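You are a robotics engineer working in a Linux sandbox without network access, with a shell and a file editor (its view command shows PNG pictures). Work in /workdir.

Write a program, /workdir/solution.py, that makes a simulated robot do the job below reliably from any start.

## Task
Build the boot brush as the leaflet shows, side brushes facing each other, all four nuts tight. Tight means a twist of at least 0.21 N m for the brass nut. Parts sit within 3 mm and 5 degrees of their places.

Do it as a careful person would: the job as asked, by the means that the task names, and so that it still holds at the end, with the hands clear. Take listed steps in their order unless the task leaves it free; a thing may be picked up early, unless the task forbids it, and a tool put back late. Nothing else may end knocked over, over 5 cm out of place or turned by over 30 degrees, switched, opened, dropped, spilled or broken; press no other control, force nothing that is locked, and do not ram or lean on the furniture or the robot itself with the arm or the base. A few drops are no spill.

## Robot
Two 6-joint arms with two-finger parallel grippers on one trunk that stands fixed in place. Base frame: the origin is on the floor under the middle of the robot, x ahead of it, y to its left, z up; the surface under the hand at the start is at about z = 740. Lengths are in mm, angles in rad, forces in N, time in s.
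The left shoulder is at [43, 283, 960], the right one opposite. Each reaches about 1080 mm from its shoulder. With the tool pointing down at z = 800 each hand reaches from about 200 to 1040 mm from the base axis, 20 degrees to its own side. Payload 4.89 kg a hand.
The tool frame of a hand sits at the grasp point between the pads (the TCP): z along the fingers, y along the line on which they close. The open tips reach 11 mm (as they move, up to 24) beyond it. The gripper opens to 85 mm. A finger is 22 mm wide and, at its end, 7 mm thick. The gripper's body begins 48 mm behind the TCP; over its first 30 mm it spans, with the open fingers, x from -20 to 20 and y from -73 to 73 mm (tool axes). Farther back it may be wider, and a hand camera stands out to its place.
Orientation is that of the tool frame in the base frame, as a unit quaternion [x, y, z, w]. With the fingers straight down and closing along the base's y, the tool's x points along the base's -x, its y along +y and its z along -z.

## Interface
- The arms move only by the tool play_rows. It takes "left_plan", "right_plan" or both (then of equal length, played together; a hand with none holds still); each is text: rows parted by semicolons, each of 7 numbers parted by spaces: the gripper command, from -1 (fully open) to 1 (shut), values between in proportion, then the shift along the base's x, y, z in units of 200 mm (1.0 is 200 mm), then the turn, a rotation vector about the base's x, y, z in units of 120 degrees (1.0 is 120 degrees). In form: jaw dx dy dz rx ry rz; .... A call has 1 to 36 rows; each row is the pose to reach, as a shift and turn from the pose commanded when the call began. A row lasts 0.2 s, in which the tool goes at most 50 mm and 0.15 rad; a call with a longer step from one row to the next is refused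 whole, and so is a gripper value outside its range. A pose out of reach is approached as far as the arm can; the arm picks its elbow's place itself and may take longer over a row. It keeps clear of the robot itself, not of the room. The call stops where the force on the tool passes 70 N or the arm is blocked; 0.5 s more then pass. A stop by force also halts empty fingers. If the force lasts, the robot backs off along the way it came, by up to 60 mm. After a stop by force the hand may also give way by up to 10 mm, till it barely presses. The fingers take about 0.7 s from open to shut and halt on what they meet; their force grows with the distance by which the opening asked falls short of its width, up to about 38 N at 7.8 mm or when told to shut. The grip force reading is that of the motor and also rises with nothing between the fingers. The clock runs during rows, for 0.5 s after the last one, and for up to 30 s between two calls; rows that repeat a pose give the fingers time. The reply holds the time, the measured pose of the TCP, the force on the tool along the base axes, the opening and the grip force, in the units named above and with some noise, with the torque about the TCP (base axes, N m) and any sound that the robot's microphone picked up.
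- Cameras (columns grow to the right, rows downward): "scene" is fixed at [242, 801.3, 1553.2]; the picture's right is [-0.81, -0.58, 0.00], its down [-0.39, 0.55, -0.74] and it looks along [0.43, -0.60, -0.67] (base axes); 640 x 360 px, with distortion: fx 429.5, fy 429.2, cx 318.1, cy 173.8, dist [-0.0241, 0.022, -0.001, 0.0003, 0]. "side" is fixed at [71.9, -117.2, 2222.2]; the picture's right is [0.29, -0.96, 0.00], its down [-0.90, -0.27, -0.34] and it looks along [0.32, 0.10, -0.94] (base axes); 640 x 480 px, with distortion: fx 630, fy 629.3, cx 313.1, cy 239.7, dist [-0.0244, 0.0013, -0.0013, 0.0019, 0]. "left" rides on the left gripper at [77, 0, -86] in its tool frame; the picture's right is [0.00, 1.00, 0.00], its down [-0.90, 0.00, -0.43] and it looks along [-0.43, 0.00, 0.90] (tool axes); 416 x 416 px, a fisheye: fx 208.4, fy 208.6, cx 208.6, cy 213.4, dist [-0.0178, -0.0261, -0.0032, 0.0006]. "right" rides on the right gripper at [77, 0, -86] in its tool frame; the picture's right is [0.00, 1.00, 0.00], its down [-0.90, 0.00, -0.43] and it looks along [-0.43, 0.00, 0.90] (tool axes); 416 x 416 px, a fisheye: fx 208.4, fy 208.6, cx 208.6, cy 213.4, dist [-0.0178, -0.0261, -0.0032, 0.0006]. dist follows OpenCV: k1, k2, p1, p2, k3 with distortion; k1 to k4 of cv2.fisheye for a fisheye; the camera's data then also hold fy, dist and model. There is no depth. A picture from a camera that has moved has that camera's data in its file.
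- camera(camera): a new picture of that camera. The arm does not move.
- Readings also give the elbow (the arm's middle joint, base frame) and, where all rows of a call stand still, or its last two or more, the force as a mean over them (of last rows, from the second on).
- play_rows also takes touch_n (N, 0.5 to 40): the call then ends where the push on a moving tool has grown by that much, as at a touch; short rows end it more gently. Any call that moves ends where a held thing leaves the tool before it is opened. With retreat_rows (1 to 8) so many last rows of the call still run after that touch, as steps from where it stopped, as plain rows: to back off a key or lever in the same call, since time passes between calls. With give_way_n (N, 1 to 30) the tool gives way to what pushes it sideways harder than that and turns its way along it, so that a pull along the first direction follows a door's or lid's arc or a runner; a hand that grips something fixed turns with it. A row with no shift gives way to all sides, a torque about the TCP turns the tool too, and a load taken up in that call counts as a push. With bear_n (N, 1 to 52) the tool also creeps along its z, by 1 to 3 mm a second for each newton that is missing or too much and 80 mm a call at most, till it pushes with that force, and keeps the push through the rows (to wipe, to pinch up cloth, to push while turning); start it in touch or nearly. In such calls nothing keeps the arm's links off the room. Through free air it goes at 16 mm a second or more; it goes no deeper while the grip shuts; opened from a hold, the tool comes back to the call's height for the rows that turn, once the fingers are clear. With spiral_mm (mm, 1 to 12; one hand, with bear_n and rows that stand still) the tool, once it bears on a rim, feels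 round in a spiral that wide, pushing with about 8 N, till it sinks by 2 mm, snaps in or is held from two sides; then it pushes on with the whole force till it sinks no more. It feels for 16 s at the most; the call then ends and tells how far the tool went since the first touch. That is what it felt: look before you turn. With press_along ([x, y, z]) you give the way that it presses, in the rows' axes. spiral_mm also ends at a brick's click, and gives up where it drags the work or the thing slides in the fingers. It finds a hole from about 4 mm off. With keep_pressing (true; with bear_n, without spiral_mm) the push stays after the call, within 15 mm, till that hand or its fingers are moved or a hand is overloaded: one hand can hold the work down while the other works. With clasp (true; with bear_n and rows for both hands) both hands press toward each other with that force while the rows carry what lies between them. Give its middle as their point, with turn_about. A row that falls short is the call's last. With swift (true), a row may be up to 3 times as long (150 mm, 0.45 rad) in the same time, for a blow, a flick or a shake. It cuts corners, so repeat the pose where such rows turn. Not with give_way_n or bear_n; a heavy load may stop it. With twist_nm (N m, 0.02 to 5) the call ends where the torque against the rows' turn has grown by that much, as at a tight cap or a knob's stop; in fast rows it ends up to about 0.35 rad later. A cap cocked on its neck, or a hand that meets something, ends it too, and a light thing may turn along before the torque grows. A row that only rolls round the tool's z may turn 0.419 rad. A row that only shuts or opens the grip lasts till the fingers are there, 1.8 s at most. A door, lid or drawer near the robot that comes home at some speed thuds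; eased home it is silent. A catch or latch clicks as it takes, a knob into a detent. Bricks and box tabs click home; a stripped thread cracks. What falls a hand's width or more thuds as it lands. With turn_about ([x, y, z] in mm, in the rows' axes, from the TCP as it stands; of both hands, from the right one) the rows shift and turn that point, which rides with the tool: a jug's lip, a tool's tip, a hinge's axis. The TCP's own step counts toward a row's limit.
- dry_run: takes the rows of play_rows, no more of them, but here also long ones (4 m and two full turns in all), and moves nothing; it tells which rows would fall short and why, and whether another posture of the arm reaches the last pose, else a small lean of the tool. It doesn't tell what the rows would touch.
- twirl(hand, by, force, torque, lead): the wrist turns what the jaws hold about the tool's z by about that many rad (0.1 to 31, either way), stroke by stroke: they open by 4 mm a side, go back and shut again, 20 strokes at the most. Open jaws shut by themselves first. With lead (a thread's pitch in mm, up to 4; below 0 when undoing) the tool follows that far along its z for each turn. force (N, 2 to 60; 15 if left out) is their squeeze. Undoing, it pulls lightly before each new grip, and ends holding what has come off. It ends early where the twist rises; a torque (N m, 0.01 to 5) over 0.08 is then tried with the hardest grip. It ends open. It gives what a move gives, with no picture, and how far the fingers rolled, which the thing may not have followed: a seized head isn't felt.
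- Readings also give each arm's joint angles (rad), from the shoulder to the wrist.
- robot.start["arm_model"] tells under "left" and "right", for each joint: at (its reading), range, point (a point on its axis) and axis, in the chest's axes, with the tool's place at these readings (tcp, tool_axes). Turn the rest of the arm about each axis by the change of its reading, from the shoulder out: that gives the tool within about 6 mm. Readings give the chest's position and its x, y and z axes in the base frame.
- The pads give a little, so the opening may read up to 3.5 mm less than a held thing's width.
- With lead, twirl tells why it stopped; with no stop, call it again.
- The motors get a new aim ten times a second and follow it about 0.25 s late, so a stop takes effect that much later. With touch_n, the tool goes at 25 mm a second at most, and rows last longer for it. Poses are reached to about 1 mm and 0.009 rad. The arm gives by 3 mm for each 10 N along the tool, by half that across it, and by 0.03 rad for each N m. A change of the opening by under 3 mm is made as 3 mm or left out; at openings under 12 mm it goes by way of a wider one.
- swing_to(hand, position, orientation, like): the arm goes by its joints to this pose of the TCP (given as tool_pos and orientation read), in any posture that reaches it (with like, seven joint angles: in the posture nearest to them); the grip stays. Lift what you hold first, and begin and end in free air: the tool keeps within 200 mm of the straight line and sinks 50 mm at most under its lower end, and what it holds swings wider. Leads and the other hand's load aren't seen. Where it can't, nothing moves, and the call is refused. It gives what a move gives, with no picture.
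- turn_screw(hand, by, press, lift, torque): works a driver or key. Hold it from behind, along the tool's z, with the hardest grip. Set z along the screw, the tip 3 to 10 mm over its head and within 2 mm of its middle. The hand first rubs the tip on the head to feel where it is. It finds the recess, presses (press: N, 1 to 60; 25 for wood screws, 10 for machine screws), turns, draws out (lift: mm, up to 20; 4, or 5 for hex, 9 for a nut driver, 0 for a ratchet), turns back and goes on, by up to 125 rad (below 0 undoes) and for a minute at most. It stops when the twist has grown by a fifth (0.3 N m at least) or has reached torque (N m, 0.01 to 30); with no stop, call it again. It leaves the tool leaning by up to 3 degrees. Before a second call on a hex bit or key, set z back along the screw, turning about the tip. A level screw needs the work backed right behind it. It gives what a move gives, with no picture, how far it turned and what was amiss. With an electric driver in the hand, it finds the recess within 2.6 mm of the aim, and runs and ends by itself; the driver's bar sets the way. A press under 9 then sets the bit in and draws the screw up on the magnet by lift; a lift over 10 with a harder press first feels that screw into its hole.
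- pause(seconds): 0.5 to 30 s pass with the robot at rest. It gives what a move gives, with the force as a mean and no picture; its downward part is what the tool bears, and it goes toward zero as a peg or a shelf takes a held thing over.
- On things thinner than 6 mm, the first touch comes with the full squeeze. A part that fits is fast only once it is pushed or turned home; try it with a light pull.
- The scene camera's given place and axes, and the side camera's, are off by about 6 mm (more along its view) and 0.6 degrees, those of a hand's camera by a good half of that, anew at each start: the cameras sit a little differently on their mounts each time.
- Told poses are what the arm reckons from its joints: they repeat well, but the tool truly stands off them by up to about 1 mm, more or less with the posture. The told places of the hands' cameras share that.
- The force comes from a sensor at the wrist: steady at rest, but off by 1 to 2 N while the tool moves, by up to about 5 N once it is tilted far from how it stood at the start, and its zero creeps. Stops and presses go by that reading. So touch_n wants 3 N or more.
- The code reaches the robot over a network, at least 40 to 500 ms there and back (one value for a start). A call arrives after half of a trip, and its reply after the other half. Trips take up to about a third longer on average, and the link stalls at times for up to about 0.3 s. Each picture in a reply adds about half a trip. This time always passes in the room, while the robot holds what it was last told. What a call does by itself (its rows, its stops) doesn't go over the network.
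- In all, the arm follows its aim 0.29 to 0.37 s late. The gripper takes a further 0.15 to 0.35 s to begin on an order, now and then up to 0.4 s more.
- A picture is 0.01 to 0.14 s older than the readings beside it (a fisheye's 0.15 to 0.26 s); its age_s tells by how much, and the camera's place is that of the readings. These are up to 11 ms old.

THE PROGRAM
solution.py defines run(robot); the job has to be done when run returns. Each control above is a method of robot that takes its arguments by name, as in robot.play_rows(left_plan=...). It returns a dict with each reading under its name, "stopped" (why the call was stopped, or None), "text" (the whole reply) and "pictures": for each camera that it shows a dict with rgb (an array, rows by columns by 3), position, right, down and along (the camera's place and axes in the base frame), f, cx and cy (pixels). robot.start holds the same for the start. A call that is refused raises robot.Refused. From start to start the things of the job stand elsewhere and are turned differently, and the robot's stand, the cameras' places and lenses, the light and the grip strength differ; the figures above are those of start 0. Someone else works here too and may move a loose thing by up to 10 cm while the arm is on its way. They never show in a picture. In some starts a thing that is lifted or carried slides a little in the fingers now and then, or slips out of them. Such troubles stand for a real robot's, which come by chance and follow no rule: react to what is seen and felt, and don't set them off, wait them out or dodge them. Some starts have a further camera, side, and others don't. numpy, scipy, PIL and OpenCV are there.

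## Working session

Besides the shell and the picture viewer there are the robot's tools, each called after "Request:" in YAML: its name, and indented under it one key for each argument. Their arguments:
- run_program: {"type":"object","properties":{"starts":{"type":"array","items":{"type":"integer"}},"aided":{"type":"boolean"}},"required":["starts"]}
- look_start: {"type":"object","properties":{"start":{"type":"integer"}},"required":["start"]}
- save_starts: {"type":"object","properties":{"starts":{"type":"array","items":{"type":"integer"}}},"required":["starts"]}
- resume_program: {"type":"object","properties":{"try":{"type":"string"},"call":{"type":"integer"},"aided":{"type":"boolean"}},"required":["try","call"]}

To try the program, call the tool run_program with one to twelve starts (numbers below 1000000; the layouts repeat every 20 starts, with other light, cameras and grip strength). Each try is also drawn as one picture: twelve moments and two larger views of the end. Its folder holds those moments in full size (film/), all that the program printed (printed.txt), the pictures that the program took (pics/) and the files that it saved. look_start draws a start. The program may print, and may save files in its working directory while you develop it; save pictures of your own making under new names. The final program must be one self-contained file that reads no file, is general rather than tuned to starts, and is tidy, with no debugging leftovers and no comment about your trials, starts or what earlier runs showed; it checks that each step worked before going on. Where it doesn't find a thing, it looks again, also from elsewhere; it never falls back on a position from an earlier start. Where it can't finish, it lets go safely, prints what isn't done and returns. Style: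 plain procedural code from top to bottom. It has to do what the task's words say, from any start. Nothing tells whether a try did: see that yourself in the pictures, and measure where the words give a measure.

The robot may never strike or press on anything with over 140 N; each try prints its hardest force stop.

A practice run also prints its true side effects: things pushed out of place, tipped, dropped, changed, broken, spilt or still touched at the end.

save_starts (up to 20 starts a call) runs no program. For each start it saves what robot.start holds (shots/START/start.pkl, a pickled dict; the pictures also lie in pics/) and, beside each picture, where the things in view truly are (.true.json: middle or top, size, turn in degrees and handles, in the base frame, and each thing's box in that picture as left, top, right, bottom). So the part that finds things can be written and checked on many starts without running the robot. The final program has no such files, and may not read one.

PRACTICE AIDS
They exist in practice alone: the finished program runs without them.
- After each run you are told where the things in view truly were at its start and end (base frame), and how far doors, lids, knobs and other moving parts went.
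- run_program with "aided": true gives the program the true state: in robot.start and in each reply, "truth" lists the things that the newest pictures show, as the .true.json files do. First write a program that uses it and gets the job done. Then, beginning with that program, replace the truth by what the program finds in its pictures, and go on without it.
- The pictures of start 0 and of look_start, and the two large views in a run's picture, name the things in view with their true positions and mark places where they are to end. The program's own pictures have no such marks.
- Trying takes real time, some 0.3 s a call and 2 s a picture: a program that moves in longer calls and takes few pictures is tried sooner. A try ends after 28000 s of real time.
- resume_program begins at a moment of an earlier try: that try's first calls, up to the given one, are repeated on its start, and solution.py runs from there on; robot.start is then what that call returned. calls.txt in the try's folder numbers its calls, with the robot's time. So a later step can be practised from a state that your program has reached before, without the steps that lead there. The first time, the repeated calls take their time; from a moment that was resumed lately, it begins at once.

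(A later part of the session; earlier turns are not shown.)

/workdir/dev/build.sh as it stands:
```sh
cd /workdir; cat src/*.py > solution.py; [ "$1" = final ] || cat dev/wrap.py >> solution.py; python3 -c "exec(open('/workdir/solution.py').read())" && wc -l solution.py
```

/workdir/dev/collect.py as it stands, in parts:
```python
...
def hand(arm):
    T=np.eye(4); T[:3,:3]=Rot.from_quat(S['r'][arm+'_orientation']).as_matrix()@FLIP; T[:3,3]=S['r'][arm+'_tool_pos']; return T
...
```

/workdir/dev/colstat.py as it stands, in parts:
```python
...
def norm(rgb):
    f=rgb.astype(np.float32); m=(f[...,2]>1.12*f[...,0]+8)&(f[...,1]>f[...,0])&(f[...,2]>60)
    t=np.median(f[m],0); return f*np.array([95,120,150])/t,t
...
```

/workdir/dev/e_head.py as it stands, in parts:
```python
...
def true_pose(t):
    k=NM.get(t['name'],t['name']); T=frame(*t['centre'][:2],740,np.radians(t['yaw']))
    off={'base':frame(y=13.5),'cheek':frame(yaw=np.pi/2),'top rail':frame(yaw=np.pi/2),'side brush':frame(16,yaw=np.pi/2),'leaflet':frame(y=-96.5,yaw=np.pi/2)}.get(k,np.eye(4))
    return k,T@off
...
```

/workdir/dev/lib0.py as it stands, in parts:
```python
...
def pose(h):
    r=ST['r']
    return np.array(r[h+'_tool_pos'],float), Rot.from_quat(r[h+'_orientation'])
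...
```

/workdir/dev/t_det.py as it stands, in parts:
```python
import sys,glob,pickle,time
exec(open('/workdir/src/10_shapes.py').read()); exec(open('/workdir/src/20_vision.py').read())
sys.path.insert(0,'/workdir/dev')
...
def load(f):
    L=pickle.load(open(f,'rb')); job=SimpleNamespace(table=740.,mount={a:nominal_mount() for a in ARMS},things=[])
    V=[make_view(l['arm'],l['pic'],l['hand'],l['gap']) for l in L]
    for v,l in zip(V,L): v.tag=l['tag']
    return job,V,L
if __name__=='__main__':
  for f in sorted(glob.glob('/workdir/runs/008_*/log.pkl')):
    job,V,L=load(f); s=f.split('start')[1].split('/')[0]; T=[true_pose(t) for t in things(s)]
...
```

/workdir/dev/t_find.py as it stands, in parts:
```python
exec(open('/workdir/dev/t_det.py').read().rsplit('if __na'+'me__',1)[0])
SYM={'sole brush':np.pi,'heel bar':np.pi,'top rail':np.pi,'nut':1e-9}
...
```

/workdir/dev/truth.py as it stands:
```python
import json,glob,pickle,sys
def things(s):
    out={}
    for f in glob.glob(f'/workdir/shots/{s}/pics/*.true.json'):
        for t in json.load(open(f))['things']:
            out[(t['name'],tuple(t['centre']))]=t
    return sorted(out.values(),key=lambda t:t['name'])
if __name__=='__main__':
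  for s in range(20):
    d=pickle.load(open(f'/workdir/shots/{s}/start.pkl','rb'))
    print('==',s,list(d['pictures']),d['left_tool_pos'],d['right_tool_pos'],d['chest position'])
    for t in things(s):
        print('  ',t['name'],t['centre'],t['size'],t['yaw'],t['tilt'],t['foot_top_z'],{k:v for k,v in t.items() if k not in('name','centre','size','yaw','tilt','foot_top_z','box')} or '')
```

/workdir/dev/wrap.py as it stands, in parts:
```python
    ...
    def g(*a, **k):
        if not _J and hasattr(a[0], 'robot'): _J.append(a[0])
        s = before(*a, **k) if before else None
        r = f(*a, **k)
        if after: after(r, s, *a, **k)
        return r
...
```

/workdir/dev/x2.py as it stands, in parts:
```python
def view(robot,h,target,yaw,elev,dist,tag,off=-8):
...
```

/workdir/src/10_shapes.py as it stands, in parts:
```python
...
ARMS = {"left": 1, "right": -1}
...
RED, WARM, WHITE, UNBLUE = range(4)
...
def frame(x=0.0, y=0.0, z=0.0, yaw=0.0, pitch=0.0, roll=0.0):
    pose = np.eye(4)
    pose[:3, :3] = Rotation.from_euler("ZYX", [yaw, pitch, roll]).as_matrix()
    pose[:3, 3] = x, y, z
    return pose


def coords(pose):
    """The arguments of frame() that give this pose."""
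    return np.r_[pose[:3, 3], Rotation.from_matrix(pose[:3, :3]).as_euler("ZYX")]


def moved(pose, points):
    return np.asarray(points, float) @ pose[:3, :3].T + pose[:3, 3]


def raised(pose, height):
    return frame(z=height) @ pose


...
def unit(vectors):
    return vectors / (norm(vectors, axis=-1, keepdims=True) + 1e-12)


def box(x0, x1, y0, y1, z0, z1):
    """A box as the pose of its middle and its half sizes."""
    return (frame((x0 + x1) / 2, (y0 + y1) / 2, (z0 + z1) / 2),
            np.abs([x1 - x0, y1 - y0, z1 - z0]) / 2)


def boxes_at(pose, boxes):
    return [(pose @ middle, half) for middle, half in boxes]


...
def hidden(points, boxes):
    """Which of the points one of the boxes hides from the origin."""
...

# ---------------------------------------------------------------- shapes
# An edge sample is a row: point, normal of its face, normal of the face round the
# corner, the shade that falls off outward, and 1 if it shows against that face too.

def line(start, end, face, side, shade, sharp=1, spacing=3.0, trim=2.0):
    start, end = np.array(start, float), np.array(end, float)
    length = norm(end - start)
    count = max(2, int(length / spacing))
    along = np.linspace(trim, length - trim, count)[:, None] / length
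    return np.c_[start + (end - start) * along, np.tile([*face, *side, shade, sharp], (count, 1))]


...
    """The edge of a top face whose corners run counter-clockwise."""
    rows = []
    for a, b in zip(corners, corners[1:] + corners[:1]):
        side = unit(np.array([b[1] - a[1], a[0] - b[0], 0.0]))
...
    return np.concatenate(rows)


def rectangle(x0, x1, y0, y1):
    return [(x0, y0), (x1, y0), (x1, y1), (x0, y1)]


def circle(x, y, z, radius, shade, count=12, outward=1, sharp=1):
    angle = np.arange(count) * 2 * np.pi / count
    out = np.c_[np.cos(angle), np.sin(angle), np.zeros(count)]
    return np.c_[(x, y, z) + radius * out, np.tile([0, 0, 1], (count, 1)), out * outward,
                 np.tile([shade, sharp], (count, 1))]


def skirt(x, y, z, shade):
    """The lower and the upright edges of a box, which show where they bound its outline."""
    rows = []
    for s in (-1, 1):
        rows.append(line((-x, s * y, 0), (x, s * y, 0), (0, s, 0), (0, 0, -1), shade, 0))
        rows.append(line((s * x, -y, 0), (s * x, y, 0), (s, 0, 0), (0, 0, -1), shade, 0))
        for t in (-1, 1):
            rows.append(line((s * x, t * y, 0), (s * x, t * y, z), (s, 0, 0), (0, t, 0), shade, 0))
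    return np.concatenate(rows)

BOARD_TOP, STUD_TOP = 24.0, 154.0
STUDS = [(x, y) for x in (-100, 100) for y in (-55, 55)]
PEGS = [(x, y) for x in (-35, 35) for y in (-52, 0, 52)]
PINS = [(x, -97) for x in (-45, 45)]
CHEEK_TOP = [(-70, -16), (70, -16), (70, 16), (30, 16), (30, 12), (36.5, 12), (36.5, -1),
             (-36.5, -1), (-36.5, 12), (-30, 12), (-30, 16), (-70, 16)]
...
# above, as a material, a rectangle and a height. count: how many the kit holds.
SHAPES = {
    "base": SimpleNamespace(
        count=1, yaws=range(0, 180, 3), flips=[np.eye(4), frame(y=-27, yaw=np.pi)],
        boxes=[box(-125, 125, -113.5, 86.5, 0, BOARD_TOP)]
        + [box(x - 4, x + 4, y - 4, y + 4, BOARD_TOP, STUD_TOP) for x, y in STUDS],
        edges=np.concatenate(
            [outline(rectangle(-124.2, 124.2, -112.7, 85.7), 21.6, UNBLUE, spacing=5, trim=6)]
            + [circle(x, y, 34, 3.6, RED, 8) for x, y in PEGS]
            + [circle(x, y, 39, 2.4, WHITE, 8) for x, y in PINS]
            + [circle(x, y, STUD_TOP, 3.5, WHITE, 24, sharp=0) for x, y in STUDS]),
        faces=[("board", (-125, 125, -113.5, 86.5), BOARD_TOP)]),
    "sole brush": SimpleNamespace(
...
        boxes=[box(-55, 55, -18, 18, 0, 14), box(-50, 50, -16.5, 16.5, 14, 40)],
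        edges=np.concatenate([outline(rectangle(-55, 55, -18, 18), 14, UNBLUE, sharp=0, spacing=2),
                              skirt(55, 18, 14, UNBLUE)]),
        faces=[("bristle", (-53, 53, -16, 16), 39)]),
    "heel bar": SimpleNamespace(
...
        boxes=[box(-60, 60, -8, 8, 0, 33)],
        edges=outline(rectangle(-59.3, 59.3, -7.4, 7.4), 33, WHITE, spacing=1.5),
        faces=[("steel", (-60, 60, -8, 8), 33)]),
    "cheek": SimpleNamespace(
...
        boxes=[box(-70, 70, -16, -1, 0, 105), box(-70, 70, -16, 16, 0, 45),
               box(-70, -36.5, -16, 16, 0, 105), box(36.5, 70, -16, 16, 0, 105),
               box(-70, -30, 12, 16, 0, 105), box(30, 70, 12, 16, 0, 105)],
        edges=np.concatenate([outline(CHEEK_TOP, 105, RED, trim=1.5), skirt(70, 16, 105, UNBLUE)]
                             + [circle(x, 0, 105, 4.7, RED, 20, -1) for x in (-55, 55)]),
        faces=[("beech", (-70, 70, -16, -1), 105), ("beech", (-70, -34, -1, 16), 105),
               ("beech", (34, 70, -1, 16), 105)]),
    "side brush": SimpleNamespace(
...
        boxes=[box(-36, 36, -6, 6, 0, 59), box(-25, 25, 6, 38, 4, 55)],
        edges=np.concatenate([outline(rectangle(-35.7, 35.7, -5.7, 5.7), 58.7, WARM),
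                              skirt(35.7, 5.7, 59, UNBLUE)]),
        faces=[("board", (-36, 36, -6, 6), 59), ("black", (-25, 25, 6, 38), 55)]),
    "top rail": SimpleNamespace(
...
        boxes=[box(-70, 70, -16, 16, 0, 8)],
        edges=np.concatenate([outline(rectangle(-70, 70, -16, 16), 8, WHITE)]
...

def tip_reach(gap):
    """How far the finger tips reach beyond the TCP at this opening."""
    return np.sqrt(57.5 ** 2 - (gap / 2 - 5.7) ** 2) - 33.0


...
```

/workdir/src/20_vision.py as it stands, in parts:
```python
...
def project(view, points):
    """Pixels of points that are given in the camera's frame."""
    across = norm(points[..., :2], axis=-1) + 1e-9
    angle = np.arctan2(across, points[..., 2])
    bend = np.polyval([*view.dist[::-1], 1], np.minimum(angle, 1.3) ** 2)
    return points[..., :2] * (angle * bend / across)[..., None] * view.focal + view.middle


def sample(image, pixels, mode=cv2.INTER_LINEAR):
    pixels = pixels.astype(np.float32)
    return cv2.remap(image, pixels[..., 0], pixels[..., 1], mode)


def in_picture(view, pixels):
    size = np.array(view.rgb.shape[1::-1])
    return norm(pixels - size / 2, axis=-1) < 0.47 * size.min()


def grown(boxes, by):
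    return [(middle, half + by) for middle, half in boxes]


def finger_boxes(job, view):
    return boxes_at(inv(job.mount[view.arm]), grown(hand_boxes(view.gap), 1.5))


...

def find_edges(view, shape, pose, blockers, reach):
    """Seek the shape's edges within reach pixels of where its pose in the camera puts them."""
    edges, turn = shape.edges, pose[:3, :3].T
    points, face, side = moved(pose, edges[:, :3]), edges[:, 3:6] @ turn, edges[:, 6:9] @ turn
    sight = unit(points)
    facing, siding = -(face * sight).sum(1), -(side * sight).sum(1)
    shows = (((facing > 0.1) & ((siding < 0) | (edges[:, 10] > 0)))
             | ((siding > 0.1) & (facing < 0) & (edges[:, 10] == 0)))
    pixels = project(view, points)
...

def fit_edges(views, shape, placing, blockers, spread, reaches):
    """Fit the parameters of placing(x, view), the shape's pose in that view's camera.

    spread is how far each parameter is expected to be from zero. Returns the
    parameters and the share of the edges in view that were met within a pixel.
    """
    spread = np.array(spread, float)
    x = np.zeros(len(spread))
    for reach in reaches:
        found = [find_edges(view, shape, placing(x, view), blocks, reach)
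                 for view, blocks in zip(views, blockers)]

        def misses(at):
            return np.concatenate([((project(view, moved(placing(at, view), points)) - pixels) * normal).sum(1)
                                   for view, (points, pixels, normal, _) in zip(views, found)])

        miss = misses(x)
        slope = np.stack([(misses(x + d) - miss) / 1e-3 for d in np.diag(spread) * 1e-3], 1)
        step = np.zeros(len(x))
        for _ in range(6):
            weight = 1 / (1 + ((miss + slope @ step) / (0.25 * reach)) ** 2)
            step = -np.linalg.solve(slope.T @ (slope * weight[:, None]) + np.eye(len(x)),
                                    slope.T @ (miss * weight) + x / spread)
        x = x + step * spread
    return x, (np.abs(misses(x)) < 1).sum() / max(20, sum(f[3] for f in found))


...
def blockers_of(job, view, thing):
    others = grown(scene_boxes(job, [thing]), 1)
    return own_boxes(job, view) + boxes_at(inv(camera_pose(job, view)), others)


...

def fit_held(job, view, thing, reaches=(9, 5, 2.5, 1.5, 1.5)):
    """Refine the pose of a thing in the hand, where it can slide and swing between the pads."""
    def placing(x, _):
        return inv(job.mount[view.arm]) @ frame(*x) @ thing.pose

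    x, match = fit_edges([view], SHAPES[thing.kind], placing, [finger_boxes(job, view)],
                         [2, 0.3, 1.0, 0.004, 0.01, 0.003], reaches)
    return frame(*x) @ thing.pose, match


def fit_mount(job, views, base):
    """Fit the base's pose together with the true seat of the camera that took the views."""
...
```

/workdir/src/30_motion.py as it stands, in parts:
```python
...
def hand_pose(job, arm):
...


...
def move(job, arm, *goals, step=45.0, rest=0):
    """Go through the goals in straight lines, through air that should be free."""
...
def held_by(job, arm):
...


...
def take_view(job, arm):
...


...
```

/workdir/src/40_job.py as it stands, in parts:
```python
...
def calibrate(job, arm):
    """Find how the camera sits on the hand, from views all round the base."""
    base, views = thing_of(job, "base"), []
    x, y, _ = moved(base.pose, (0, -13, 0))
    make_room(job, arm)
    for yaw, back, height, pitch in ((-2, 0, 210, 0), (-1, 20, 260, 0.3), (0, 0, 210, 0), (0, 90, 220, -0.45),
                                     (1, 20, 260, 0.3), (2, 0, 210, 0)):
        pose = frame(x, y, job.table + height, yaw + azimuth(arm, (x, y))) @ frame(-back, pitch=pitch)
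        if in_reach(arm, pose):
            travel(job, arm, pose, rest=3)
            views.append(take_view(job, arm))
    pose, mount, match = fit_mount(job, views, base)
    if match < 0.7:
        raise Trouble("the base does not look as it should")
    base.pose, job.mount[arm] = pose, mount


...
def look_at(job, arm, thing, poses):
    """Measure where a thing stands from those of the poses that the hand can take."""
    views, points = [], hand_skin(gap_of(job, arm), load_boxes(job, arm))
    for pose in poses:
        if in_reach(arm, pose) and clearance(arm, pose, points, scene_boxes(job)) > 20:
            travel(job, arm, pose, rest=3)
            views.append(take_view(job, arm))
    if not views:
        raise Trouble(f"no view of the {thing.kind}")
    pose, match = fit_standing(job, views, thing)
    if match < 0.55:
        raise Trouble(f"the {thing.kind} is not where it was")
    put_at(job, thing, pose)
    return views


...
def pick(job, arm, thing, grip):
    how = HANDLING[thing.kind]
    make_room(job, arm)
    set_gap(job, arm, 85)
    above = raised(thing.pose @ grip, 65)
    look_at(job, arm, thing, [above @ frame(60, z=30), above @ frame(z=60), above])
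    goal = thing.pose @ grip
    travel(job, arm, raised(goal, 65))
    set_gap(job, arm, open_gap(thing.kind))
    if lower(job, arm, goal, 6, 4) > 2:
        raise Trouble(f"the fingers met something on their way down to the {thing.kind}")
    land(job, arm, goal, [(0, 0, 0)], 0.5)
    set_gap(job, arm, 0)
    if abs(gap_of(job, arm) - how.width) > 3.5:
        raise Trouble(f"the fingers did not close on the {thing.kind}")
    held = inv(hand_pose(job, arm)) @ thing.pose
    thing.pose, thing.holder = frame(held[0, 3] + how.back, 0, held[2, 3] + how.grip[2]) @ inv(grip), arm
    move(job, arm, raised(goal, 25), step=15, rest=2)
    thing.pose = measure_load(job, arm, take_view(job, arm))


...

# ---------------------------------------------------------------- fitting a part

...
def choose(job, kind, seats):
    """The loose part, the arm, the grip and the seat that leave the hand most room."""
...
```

View /workdir/dev/m.png

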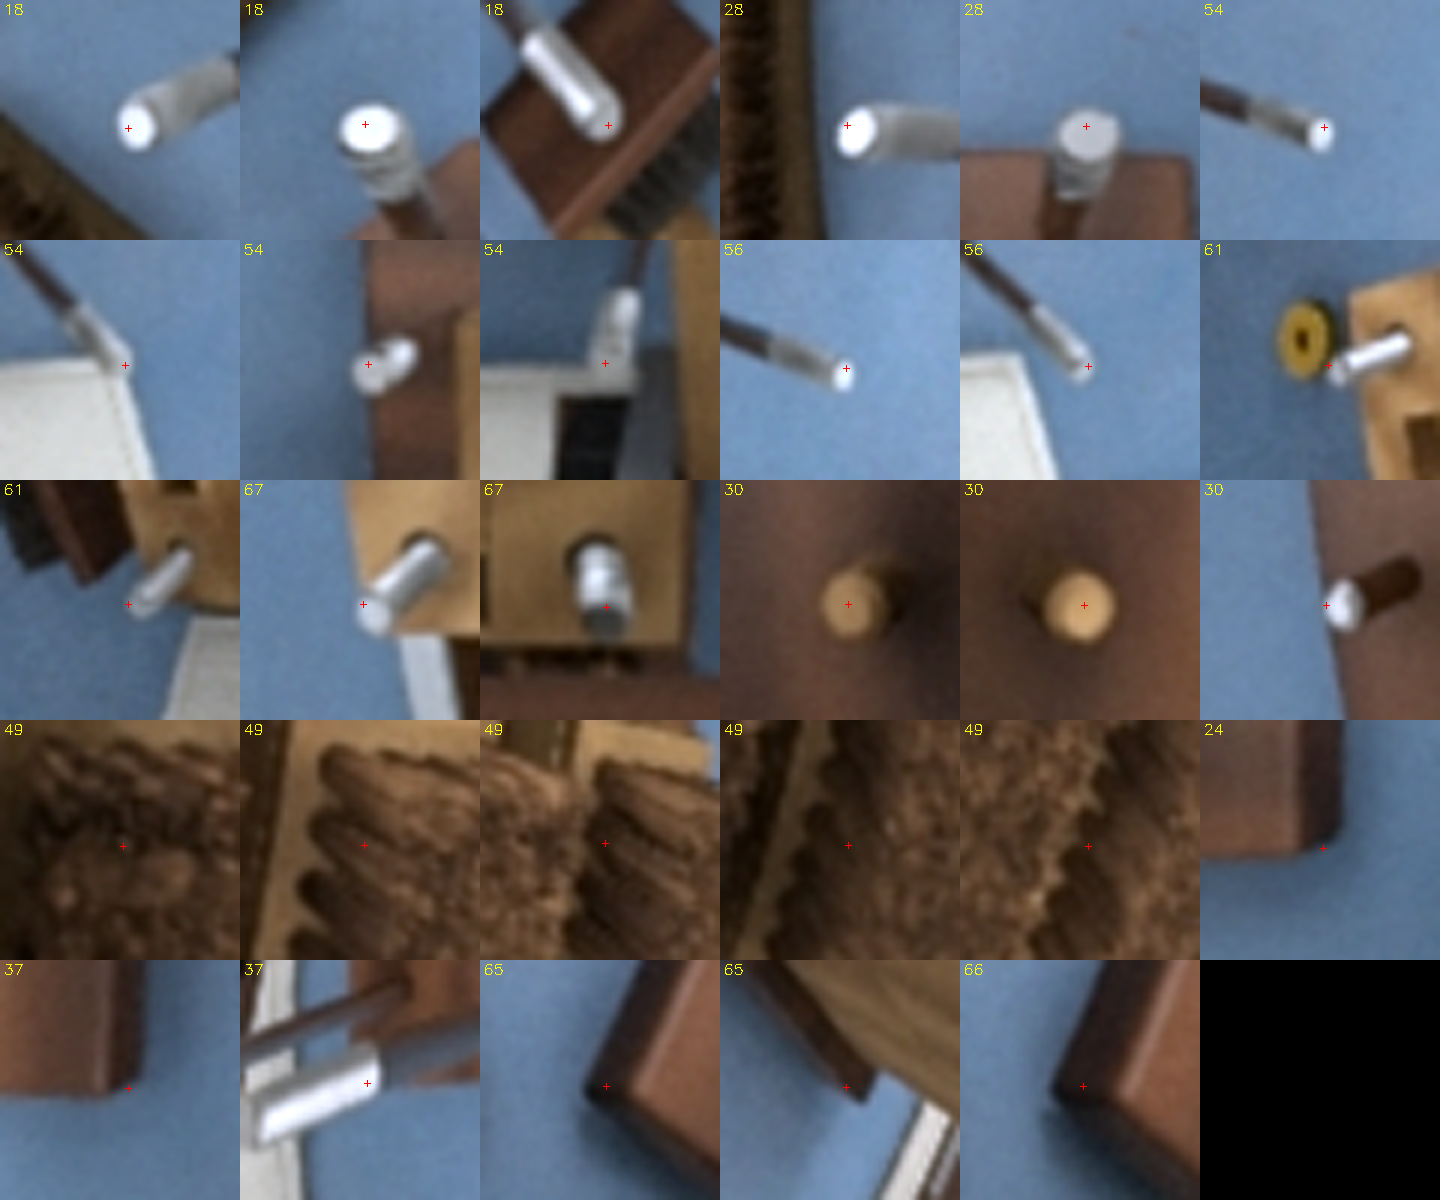

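```bash
cd /workdir && python3 - <<'E'
s=open('src/10_shapes.py').read()
a=s.index("# ---------------------------------------------------------------- shapes"); b=s.index("BOARD_TOP, STUD_TOP")
s=s[:a]+'''# ---------------------------------------------------------------- shapes
# An edge sample is a row: its point, the normals of the two faces that meet there, the
# shade that falls off outward, 1 if it also shows where both faces are in view, and the
# radius to which it is rounded.

def line(start, end, face, side, shade, sharp=0, rounding=0.0, spacing=3.0):
    start, end = np.array(start, float), np.array(end, float)
    length, trim = norm(end - start), 1.3 + rounding
    count = max(2, int(length / spacing))
    along = np.linspace(trim, length - trim, count)[:, None] / length
    return np.c_[start + (end - start) * along, np.tile([*face, *side, shade, sharp, rounding], (count, 1))]


def outline(corners, z, shade, **options):
    """The edge of a top face whose corners run counter-clockwise."""
    rows = []
    for a, b in zip(corners, corners[1:] + corners[:1]):
        side = unit(np.array([b[1] - a[1], a[0] - b[0], 0.0]))
        rows.append(line((*a, z), (*b, z), (0, 0, 1), side, shade, **options))
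    return np.concatenate(rows)


def rectangle(x0, x1, y0, y1):
    return [(x0, y0), (x1, y0), (x1, y1), (x0, y1)]


def circle(x, y, z, radius, shade, count, sharp=1, rounding=0.0):
    """The rim of a round top, or of a hole if the radius is below zero."""
    angle = np.arange(count) * 2 * np.pi / count
    out = np.c_[np.cos(angle), np.sin(angle), np.zeros(count)]
    return np.c_[(x, y, z) + radius * out, np.tile([0, 0, 1], (count, 1)), out,
                 np.tile([shade, sharp, rounding], (count, 1))]


def skirt(corners, z, **options):
    """The lower and the upright edges of a wooden block, which show against the table."""
    rows = []
    for a, b, c in zip(corners, corners[1:] + corners[:1], corners[2:] + corners[:2]):
        face, side = (unit(np.array([q[1] - p[1], p[0] - q[0], 0.0])) for p, q in ((a, b), (b, c)))
        rows += [line((*a, 0), (*b, 0), face, (0, 0, -1), UNBLUE, **options),
                 line((*b, 0), (*b, z), face, side, UNBLUE, **options)]
    return np.concatenate(rows)


def block(corners, z, **options):
    return np.r_[outline(corners, z, UNBLUE, **options), skirt(corners, z, **options)]


'''+s[b:]
a=s.index("SHAPES = {"); b=s.index("def tip_reach")
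s=s[:a]+'''SHAPES = {
    "base": SimpleNamespace(
        count=1, yaws=range(0, 180, 3), flips=[np.eye(4), frame(y=-27, yaw=np.pi)],
        boxes=[box(-125, 125, -113.5, 86.5, 0, BOARD_TOP - 1)]
        + [box(x - 4, x + 4, y - 4, y + 4, BOARD_TOP, STUD_TOP) for x, y in STUDS],
        edges=np.concatenate(
            [block(rectangle(-125, 125, -113.5, 86.5), BOARD_TOP, rounding=3, spacing=5)]
            + [circle(x, y, 34, 3.6, RED, 12) for x, y in PEGS]
            + [circle(x, y, 39, 2.4, WHITE, 10) for x, y in PINS]
            + [circle(x, y, STUD_TOP, 4, WHITE, 24, 0, 1) for x, y in STUDS]),
        faces=[("board", (-125, 125, -113.5, 86.5), BOARD_TOP)]),
    "sole brush": SimpleNamespace(
        count=3, yaws=range(0, 180, 5), flips=[np.eye(4)],
        boxes=[box(-55, 55, -18, 18, 0, 14), box(-50, 50, -16.5, 16.5, 14, 40)],
        edges=block(rectangle(-55, 55, -18, 18), 14, spacing=1.5),
        faces=[("bristle", (-53, 53, -16, 16), 39)]),
    "heel bar": SimpleNamespace(
        count=1, yaws=range(0, 180, 4), flips=[np.eye(4)],
        boxes=[box(-60, 60, -8, 8, 0, 33)],
        edges=outline(rectangle(-60, 60, -8, 8), 34, WHITE, sharp=1, rounding=2, spacing=1.5),
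        faces=[("steel", (-60, 60, -8, 8), 33)]),
    "cheek": SimpleNamespace(
        count=2, yaws=range(0, 360, 5), flips=[np.eye(4), frame(yaw=np.pi)],
        boxes=[box(-70, 70, -16, -1, 0, 105), box(-70, 70, -16, 16, 0, 45),
               box(-70, -36.5, -16, 16, 0, 105), box(36.5, 70, -16, 16, 0, 105),
               box(-70, -30, 12, 16, 0, 105), box(30, 70, 12, 16, 0, 105)],
        edges=np.concatenate([outline(CHEEK_TOP, 105, RED, sharp=1), skirt(rectangle(-70, 70, -16, 16), 105)]
                             + [circle(x, 0, 105, -4.7, RED, 20) for x in (-55, 55)]),
        faces=[("beech", (-70, 70, -16, -1), 105), ("beech", (-70, -34, -1, 16), 105),
               ("beech", (34, 70, -1, 16), 105)]),
    "side brush": SimpleNamespace(
        count=2, yaws=range(0, 360, 6), flips=[np.eye(4)],
        boxes=[box(-36, 36, -6, 6, 0, 59), box(-25, 25, 6, 38, 4, 55)],
        edges=np.r_[outline(rectangle(-36, 36, -6, 6), 59, WARM, rounding=1, spacing=2),
                    skirt(rectangle(-36, 36, -6, 6), 59, rounding=1, spacing=2)],
        faces=[("board", (-36, 36, -6, 6), 59), ("black", (-25, 25, 6, 38), 55)]),
    "top rail": SimpleNamespace(
        count=2, yaws=range(0, 180, 4), flips=[np.eye(4)],
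        boxes=[box(-70, 70, -16, 16, 0, 8)],
        edges=np.concatenate([outline(rectangle(-70, 70, -16, 16), 8, WHITE, sharp=1)]
                             + [circle(x, 0, 8, -4.8, WHITE, 20) for x in (-55, 55)]),
        faces=[("steel", (-70, 70, -16, 16), 8)]),
    "nut": SimpleNamespace(
        count=4, yaws=[0], flips=[np.eye(4)],
        boxes=[box(-14, 14, -5, 5, 0, 14), box(-5, 5, -14, 14, 0, 14), box(-10, 10, -10, 10, 0, 14)],
        edges=np.r_[circle(0, 0, 14, 14.2, WARM, 32), circle(0, 0, 14, -4.5, RED, 24)],
        faces=[("brass", (-13, 13, -13, 13), 14)]),
    "leaflet": SimpleNamespace(
        count=1, yaws=range(-30, 31, 2), flips=[np.eye(4)],
        boxes=[(frame(96.5, 0, 132.5, pitch=-0.9413) @ frame(z=-20), np.array([166.0, 212.0, 21.0])),
               box(100, 195, -212, 212, 0, 130)],
        edges=np.concatenate(
            [line((0, -210, 1), (0, 210, 1), (-0.808, 0, 0.588), (-0.588, 0, -0.808), RED, 1, spacing=10)]
            + [line((0, s * 210, 1), (120, s * 210, 166), (-0.808, 0, 0.588), (0, s, 0), RED, 1, spacing=10)
               for s in (-1, 1)]),
        faces=[("paper", (0, 40, -210, 210), 22), ("table", (-18, -2, -210, 210), 0),
               ("table", (0, 50, 212, 230), 0), ("table", (0, 50, -230, -212), 0)]),
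}


'''+s[b:]
open('src/10_shapes.py','w').write(s)
s=open('src/20_vision.py').read()
a=s.index("def find_edges("); b=s.index("def fit_edges(")
s=s[:a]+'''def contour(edges, pose):
    """Where the edges run as the camera sees them, the way out from them, and which can show."""
    corner, face, side = edges[:, :3], edges[:, 3:6], edges[:, 6:9]
    sight = unit(inv(pose)[:3, 3] - corner)
    facing, siding = ((normal * sight).sum(1, keepdims=True) for normal in (face, side))
    bulge = unit(np.where(facing * siding < 0, abs(siding) * face + abs(facing) * side, side))
    sharp = edges[:, 10:11] > 0
    shows = ((facing > 0.1) & ((siding < 0) | sharp)) | ((siding > 0.1) & (facing < 0) & ~sharp)
    return corner + edges[:, 11:] * (bulge - face - side), np.where(facing > 0, side, face), shows[:, 0]


def find_edges(view, shape, pose, blockers, reach):
    """Seek the shape's edges within reach pixels of where its pose in the camera puts them.

    Returns the points met, their pixels, the way out in the picture, and how many were sought.
    """
    edges = shape.edges
    points, outward, shows = contour(edges, pose)
    pixels = project(view, moved(pose, points))
    outside = moved(pose, edges[:, :3] + 1.2 * (edges[:, 3:6] + edges[:, 6:9]))
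    shows &= in_picture(view, pixels) & ~hidden(outside, blockers + grown(boxes_at(pose, shape.boxes), -0.2))
    edges, points, outward, pixels = edges[shows], points[shows], outward[shows], pixels[shows]
    if not len(edges):
        return points, pixels, pixels, 0
    tangent, out = (unit(project(view, moved(pose, points + 0.1 * way)) - pixels)
                    for way in (np.cross(edges[:, 3:6], edges[:, 6:9]), outward))
    normal = tangent[:, ::-1] * [1, -1]
    normal *= np.sign((out * normal).sum(1))[:, None]

    blur = max(0.65, reach / 3.5)
    rim = int(10 * blur)
    steps = np.arange(-4 * reach - rim, 4 * reach + rim + 1) / 4
    grid = pixels[:, None] + normal[:, None] * steps[:, None]
    colours = sum(sample(view.rgb, grid + s * tangent[:, None], cv2.INTER_CUBIC) for s in (-0.7, 0.7)) / 2
    red, blue, shade = colours[..., 0], colours[..., 2], edges[:, 9:10].astype(int)
    profile = np.choose(shade, [red, red - 0.63 * blue, np.minimum(red, blue), -blue])
    fall = -4 * gaussian_filter1d(profile, 4 * blur, axis=1, order=1)
    before, after = np.roll(fall, 1, 1), np.roll(fall, -1, 1)
    table_beyond = np.roll(blue > 1.15 * red + 3, -int(4 * blur + 4), 1)
    peak = ((fall > before) & (fall >= after) & (fall * blur > 2.3) & (abs(steps) <= reach)
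            & (table_beyond | (shade != UNBLUE)))
    best = np.arange(len(edges)), (peak * fall / (1 + 0.7 * (steps / reach) ** 2)).argmax(1)
    offset = steps[best[1]] + ((before - after) / (8 * (before - 2 * fall + after) - 1e-9))[best]
    met = peak[best]
    return points[met], (pixels + normal * offset[:, None])[met], normal[met], len(edges)


'''+s[b:]
open('src/20_vision.py','w').write(s)
E
cat > dev/ba_base.py <<'E'
exec(open('/workdir/dev/t_det.py').read().rsplit('if __na'+'me__',1)[0])
from scipy.optimize import least_squares
names='hx y0 y1 top r rb pegz pegr pinz pinr studz studr studrr bias'.split()
p0=np.array([125,-113.5,86.5,24,3,3,34,3.6,39,2.4,154,4,1,0.])
def edges(p):
    hx,y0,y1,top,r,rb,pegz,pegr,pinz,pinr,studz,studr,studrr,bias=p
    R=rectangle(-125,125,-113.5,86.5)
    o=outline(R,24,UNBLUE,rounding=3,spacing=5); k=skirt(R,24,rounding=3,spacing=5)
    o[:,2]=top; o[:,11]=r; k[:,11]=rb; b=np.r_[o,k]
    b[:,0]=np.where(abs(b[:,0])==125,np.sign(b[:,0])*hx,b[:,0]); b[:,1]=np.where(b[:,1]==-113.5,y0,np.where(b[:,1]==86.5,y1,b[:,1]))
    return np.concatenate([b]+[circle(x,y,pegz,pegr,RED,12) for x,y in PEGS]+[circle(x,y,pinz,pinr,WHITE,10) for x,y in PINS]+[circle(x,y,studz,studr,WHITE,24,0,studrr) for x,y in STUDS])
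sets=[]
for f in sorted(glob.glob('/workdir/runs/008_*/log.pkl')):
    job,V,L=load(f); s=f.split('start')[1].split('/')[0]
    job.things=[SimpleNamespace(kind=k,pose=P,holder=None) for k,P in map(true_pose,things(s))]
    for arm in ARMS:
        base=[t for t in job.things if t.kind=='base'][0]
        vs=[v for v in V if v.arm==arm and (v.tag=='calib' or norm((v.hand-base.pose)[:2,3])<330)]
        base.pose,job.mount[arm],m=fit_mount(job,vs,base)
        sets.append(SimpleNamespace(vs=vs,pose=base.pose,mount=job.mount[arm],bl=[blockers_of(job,v,base) for v in vs]))
p=p0.copy()
for it in range(4):
    E0=edges(p); SHAPES['base'].edges=E0; H=np.zeros((len(p),)*2); g=np.zeros(len(p)); res=[]
    for S in sets:
        obs=[]
        for v,bl in zip(S.vs,S.bl):
            P=inv(v.hand@S.mount)@S.pose
            pts,px,n,c=find_edges(v,SHAPES['base'],P,bl,1.5)
            allp=contour(E0,P)[0]; idx=np.array([np.argmin(norm(allp-q,axis=1)) for q in pts],int)
            obs.append((v,idx,px,n))
        def F(x,pp):
            E=edges(pp); out=[]
            for v,idx,px,n in obs:
                P=inv(v.hand@S.mount@frame(*x[4:]))@frame(*x[:3])@S.pose@frame(yaw=x[3])
                out.append(((project(v,moved(P,contour(E[idx],P)[0]))-px)*n).sum(1)+pp[-1]*(E[idx,9]==UNBLUE))
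            return np.concatenate(out)
        x=np.zeros(10); r=F(x,p); w=1/(1+(r/0.4)**2)
        Jx=np.stack([(F(x+d,p)-r)/1e-4 for d in np.eye(10)*1e-4],1); Jp=np.stack([(F(x,p+d)-r)/1e-3 for d in np.eye(len(p))*1e-3],1)
        A=Jx.T@(Jx*w[:,None]); B=Jx.T@(Jp*w[:,None]); S.A,S.B,S.g=A,B,Jx.T@(r*w)
        H+=Jp.T@(Jp*w[:,None])-B.T@np.linalg.solve(A,B); g+=Jp.T@(r*w)-B.T@np.linalg.solve(A,S.g); res.append(r)
    d=-np.linalg.solve(H+np.eye(len(p))*1.0,g); p=p+d
    for S in sets:
        x=-np.linalg.solve(S.A,S.g+S.B@d); S.mount=S.mount@frame(*x[4:]); S.pose=frame(*x[:3])@S.pose@frame(yaw=x[3])
    r=np.concatenate(res); print(it,'mad %.3f'%np.median(abs(r)),dict(zip(names,p.round(2).tolist())),'z',np.mean([S.pose[2,3] for S in sets]).round(2))
print('sd',(np.sqrt(np.diag(np.linalg.inv(H)))*.3).round(2))
E
python3 dev/ba_base.py
```

```text
0 mad 0.228 {'hx': 125.38, 'y0': -114.2, 'y1': 86.59, 'top': 21.87, 'r': 2.58, 'rb': 4.97, 'pegz': 32.92, 'pegr': 3.47, 'pinz': 37.54, 'pinr': 2.51, 'studz': 153.43, 'studr': 3.63, 'studrr': 1.99, 'bias': -0.05} z 741.43
1 mad 0.177 {'hx': 125.42, 'y0': -114.34, 'y1': 86.55, 'top': 20.99, 'r': 2.28, 'rb': 5.32, 'pegz': 32.51, 'pegr': 3.41, 'pinz': 36.96, 'pinr': 2.56, 'studz': 153.15, 'studr': 3.49, 'studrr': 2.21, 'bias': -0.02} z 741.79
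2 mad 0.171 {'hx': 125.41, 'y0': -114.38, 'y1': 86.51, 'top': 20.56, 'r': 2.08, 'rb': 5.33, 'pegz': 32.33, 'pegr': 3.39, 'pinz': 36.69, 'pinr': 2.58, 'studz': 152.96, 'studr': 3.41, 'studrr': 2.17, 'bias': -0.0} z 741.96
3 mad 0.170 {'hx': 125.39, 'y0': -114.37, 'y1': 86.48, 'top': 20.33, 'r': 1.94, 'rb': 5.29, 'pegz': 32.24, 'pegr': 3.37, 'pinz': 36.56, 'pinr': 2.59, 'studz': 152.83, 'studr': 3.37, 'studrr': 2.07, 'bias': 0.01} z 742.06
sd [0.04 0.04 0.04 0.18 0.24 0.12 0.1  0.01 0.1  0.01 0.14 0.02 0.19 0.02]
```

```bash
cd /workdir && python3 - <<'E'
s=open('dev/ba_base.py').read()
s=s.replace("studrr bias'","studrr bot bias'").replace("154,4,1,0.])","154,4,1,4,0.])").replace("studrr,bias=p","studrr,bot,bias=p")
s=s.replace("k[:,11]=rb;","k[:,11]=rb; k[:,2]=np.where(k[:,2]==0,bot,4+k[:,2]*20/24);")
s=s.replace("A=Jx.T@(Jx*w[:,None]); B=Jx.T@(Jp*w[:,None]); S.A,S.B,S.g=A,B,Jx.T@(r*w)","A=Jx.T@(Jx*w[:,None]); A[2,2]+=30; B=Jx.T@(Jp*w[:,None]); S.A,S.B,S.g=A,B,Jx.T@(r*w); S.g[2]+=30*(S.pose[2,3]-740)")
s=s.replace("range(4)","range(5)")
open('dev/ba_base.py','w').write(s)
E
python3 dev/ba_base.py | tail -3
```

```text
3 mad 0.171 {'hx': 125.35, 'y0': -114.34, 'y1': 86.44, 'top': 22.23, 'r': 1.68, 'rb': 5.01, 'pegz': 34.31, 'pegr': 3.37, 'pinz': 38.62, 'pinr': 2.59, 'studz': 154.83, 'studr': 3.36, 'studrr': 1.94, 'bot': 2.28, 'bias': 0.02} z 740.0
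4 mad 0.171 {'hx': 125.34, 'y0': -114.34, 'y1': 86.43, 'top': 22.19, 'r': 1.64, 'rb': 5.03, 'pegz': 34.32, 'pegr': 3.37, 'pinz': 38.61, 'pinr': 2.59, 'studz': 154.81, 'studr': 3.34, 'studrr': 1.87, 'bot': 2.26, 'bias': 0.03} z 740.0
sd [0.04 0.04 0.04 0.14 0.23 0.12 0.04 0.01 0.05 0.01 0.11 0.02 0.19 0.1  0.02]
```

```bash
cd /workdir && python3 - <<'E'
s=open('src/10_shapes.py').read()
s=s.replace('''[block(rectangle(-125, 125, -113.5, 86.5), BOARD_TOP, rounding=3, spacing=5)]
            + [circle(x, y, 34, 3.6, RED, 12) for x, y in PEGS]
            + [circle(x, y, 39, 2.4, WHITE, 10) for x, y in PINS]
            + [circle(x, y, STUD_TOP, 4, WHITE, 24, 0, 1) for x, y in STUDS]),''','''[outline(BOARD, 22.2, UNBLUE, rounding=1.6, spacing=5), skirt(BOARD, 2.3, 22, rounding=5, spacing=5)]
            + [circle(x, y, 34.3, 3.4, RED, 12) for x, y in PEGS]
            + [circle(x, y, 38.6, 2.6, WHITE, 10) for x, y in PINS]
            + [circle(x, y, 154.8, 3.35, WHITE, 24, 0, 1.9) for x, y in STUDS]),''')
s=s.replace("STUDS = [","BOARD = rectangle(-125.4, 125.4, -114.4, 86.4)\nSTUDS = [",1)
s=s.replace("-113.5, 86.5","-114, 86").replace("frame(y=-27,","frame(y=-28,")
s=s.replace("def skirt(corners, z, **options):","def skirt(corners, low, high, **options):")
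s=s.replace('''line((*a, 0), (*b, 0), face, (0, 0, -1), UNBLUE, **options),
                 line((*b, 0), (*b, z), face''','''line((*a, low), (*b, low), face, (0, 0, -1), UNBLUE, **options),
                 line((*b, low), (*b, high), face''')
s=s.replace('''def block(corners, z, **options):
    return np.r_[outline(corners, z, UNBLUE, **options), skirt(corners, z, **options)]


''','')
s=s.replace("edges=block(rectangle(-55, 55, -18, 18), 14, spacing=1.5),","edges=np.r_[outline(rectangle(-55, 55, -18, 18), 14, UNBLUE, spacing=1.5),\n                    skirt(rectangle(-55, 55, -18, 18), 0, 14, spacing=1.5)],")
s=s.replace("skirt(rectangle(-70, 70, -16, 16), 105)","skirt(rectangle(-70, 70, -16, 16), 0, 105)").replace("skirt(rectangle(-36, 36, -6, 6), 59,","skirt(rectangle(-36, 36, -6, 6), 0, 59,")
open('src/10_shapes.py','w').write(s)
E
sed -i 's/frame(y=13.5)/frame(y=14)/' dev/*.py; python3 dev/sv.py 0 4 4 50 24:208,130 25:208,140 26:208,140 27:208,170 46:208,160 53:208,170 66:208,240 67:208,200
```

```text
(no output)
```

View /workdir/dev/m.png

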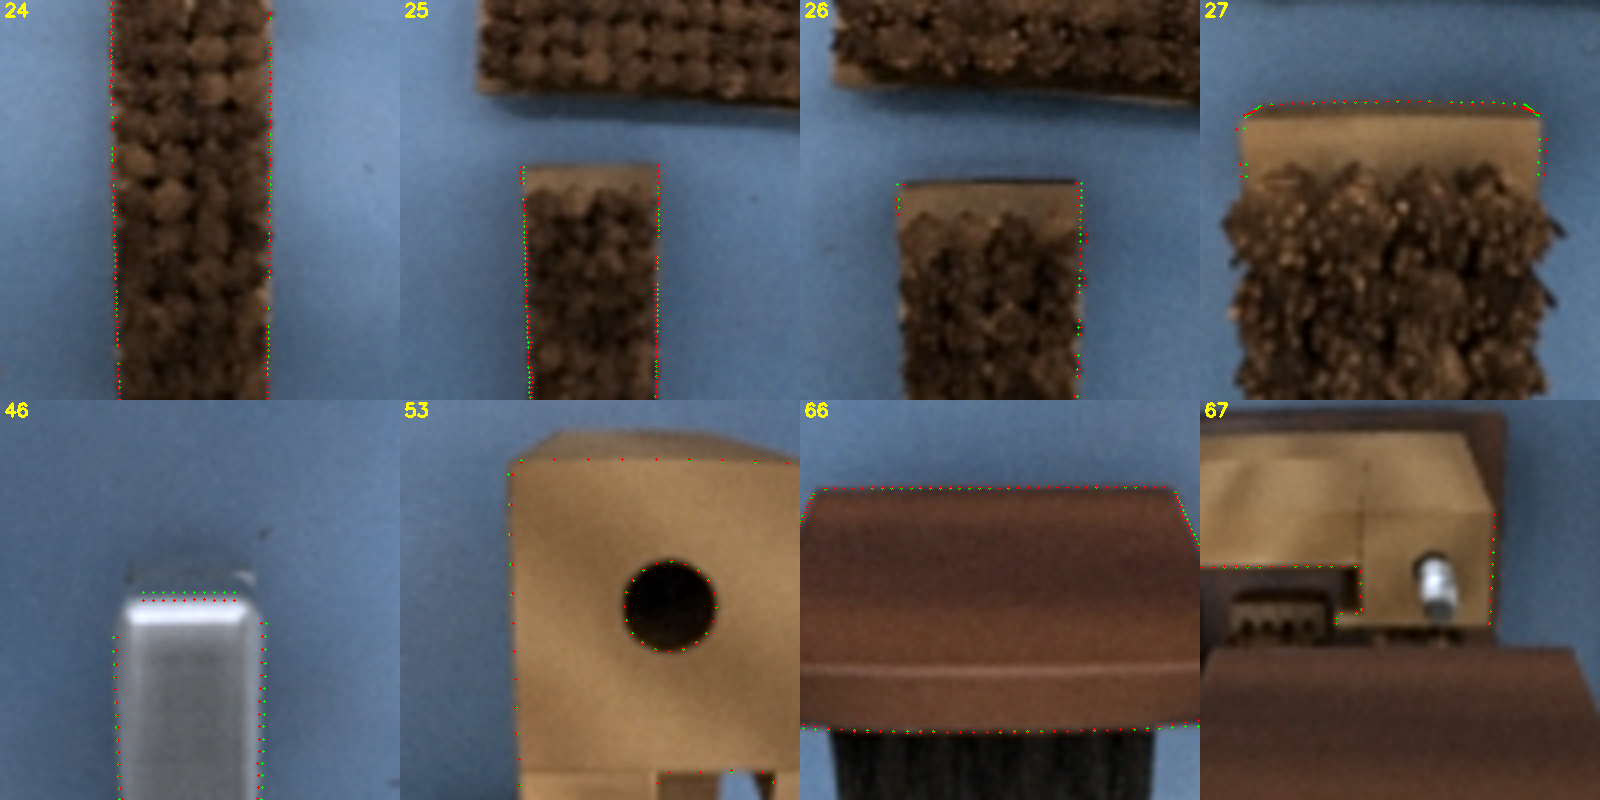

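```bash
cd /workdir && python3 - <<'E'
s=open('src/10_shapes.py').read()
s=s.replace("outline(rectangle(-60, 60, -8, 8), 34, WHITE, sharp=1, rounding=2, spacing=1.5)","outline(rectangle(-59.4, 59.4, -7.5, 7.5), 33.2, WHITE, sharp=1, spacing=1.5)")
open('src/10_shapes.py','w').write(s)
s=open('src/20_vision.py').read()
s=s.replace("shows = ((facing > 0.1) & ((siding < 0) | sharp)) | ((siding > 0.1) & (facing < 0) & ~sharp)","shows = np.where(sharp, facing > 0.1, facing * siding < 0)")
s=s.replace('''    Returns the points met, their pixels, the way out in the picture, and how many were sought.
''','''    Returns the points met, their pixels, the way out in the picture, and for all that were
    sought whether they were met and whether they bound the shape's length or its width.
''')
s=s.replace("        return points, pixels, pixels, 0\n","        return points, pixels, pixels, np.zeros((0, 2), bool)\n")
s=s.replace('''    met = peak[best]
    return points[met], (pixels + normal * offset[:, None])[met], normal[met], len(edges)''','''    met, way = peak[best], abs(edges[:, 3:5] + edges[:, 6:8])
    return points[met], (pixels + normal * offset[:, None])[met], normal[met], np.c_[met, way[:, 0] > way[:, 1]]''')
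s=s.replace('''    parameters and the share of the edges in view that were met within a pixel.
''','''    parameters and the match: the share of the edges in view that were met within a pixel,
    lengthwise or across, whichever is less.
''')
s=s.replace('''    return x, (np.abs(misses(x)) < 1).sum() / max(20, sum(f[3] for f in found))''','''    met, lengthwise = np.concatenate([f[3] for f in found]).T
    met[met.copy()] = np.abs(misses(x)) < 1
    return x, min(met[group].sum() / max(6, group.sum()) for group in (lengthwise, ~lengthwise))''')
s=s.replace('''def fit_held(job, view, thing, reaches=(9, 5, 2.5, 1.5, 1.5)):''','''def fit_held(job, view, thing, spread, reaches=(9, 5, 2.5, 1.5, 1.5)):''')
s=s.replace('''[finger_boxes(job, view)],
                         [2, 0.3, 1.0, 0.004, 0.01, 0.003], reaches)''','''[finger_boxes(job, view)], spread, reaches)''')
open('src/20_vision.py','w').write(s)
s=open('src/40_job.py').read()
a=s.index("    held = inv(hand_pose(job, arm)) @ thing.pose"); b=s.index("# ---------------------------------------------------------------- fitting a part")
s=s[:a]+'''    x, _, z, _, pitch, _ = coords(inv(hand_pose(job, arm)) @ thing.pose @ grip)
    thing.pose, thing.holder = frame(x, 0, z, pitch=pitch) @ inv(grip), arm
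    thing.pose, match = fit_held(job, take_view(job, arm), thing, (2, 0.1, 0.05, 0.002, 1e-4, 1e-4), (5, 2.5, 1.5, 1.5))
    move(job, arm, raised(goal, 25), step=15, rest=2)
    measure_load(job, arm, take_view(job, arm))


def measure_load(job, arm, view):
    thing = held_by(job, arm)
    return fit_held(job, view, thing, (2, 0.1, 2, 0.002, 0.03, 0.002))[0]


'''+s[b:]
s=s.replace("if match < 0.55:","if match < 0.35:").replace("(0, -13, 0)","(0, -14, 0)")
open('src/40_job.py','w').write(s)
E
python3 dev/t_find.py | grep -v "^   " ; sh dev/build.sh
```

```text
 0 16 ['sole brush d4 a4'] 11.7 [array([793.94,  88.  , 740.  ,   0.01])]
 1 16 [] 11.9 [array([866.8 , -49.95, 740.  ,   0.06])]
 15 16 ['leaflet d3 a0'] 11.8 [array([844.55,  65.26, 740.  ,   0.02])]
 2 15 ['leaflet MISSING'] 12.1 []
 3 15 ['leaflet MISSING'] 11.5 []
 8 16 [] 12.1 [array([857.74,  56.62, 740.  ,  -0.11])]
1077 solution.py
```

Request:
run_program:
  starts: [0]

```text
start 0: the program ran to its end; ended at 1568 s after 557 calls; force stops 0; side effects: none; picture: runs/014_start0/film.png
truly, at the start (base frame, mm): boot brush base middle [633.0, 89.0, 817.0], turned -90.0 degrees; sole brush middle [448.0, 237.0, 760.0], turned 97.0 degrees; sole brush middle [612.0, 318.0, 760.0], turned -88.0 degrees; sole brush middle [705.0, 301.0, 760.0], turned 5.0 degrees; heel bar middle [668.0, 477.0, 757.0], turned 135.0 degrees; wooden cheek middle [662.0, -230.0, 792.0], turned 98.0 degrees; side brush middle [479.0, -174.0, 769.0], turned 114.0 degrees; top rail middle [730.0, -399.0, 744.0], turned -35.0 degrees; wooden cheek middle [507.0, 377.0, 792.0], turned -55.0 degrees; side brush middle [722.0, -149.0, 769.0], turned 103.0 degrees; top rail middle [901.0, 450.0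, 744.0], turned 177.0 degrees; brass nut middle [476.0, -306.0, 747.0], turned 42.0 degrees; brass nut middle [594.0, -163.0, 747.0], turned -101.0 degrees; brass nut middle [478.0, -3.0, 747.0], turned -80.0 degrees; brass nut middle [497.0, -56.0, 747.0], turned -21.0 degrees; boot brush leaflet middle [890.0, 90.0, 873.0], turned -89.0 degrees
truly, at the end (base frame, mm): boot brush base middle [633.0, 89.0, 817.0], turned -91.0 degrees; sole brush middle [699.0, 89.0, 784.0], turned -91.0 degrees; sole brush middle [595.0, 90.0, 784.0], turned 89.0 degrees; sole brush middle [647.0, 89.0, 784.0], turned -91.0 degrees; heel bar middle [550.0, 90.0, 781.0], turned 89.0 degrees; wooden cheek middle [649.0, 189.0, 816.0], turned 90.0 degrees; side brush middle [648.0, 167.0, 838.0], turned 90.0 degrees; top rail middle [647.0, -11.0, 873.0], turned -91.0 degrees; wooden cheek middle [646.0, -10.0, 816.0], turned -91.0 degrees; side brush middle [645.0, 11.0, 838.0], turned -91.0 degrees; top rail middle [648.0, 189.0, 873.0], turned 90.0 degrees; brass nut middle [591.0, -10.0, 884.0], turned -110.0 degrees; brass nut middle [701.0, -11.0, 884.0], turned 100.0 degrees; brass nut middle [703.0, 189.0, 884.0], turned -175.0 degrees; brass nut middle [593.0, 190.0, 884.0], turned 153.0 degrees
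```

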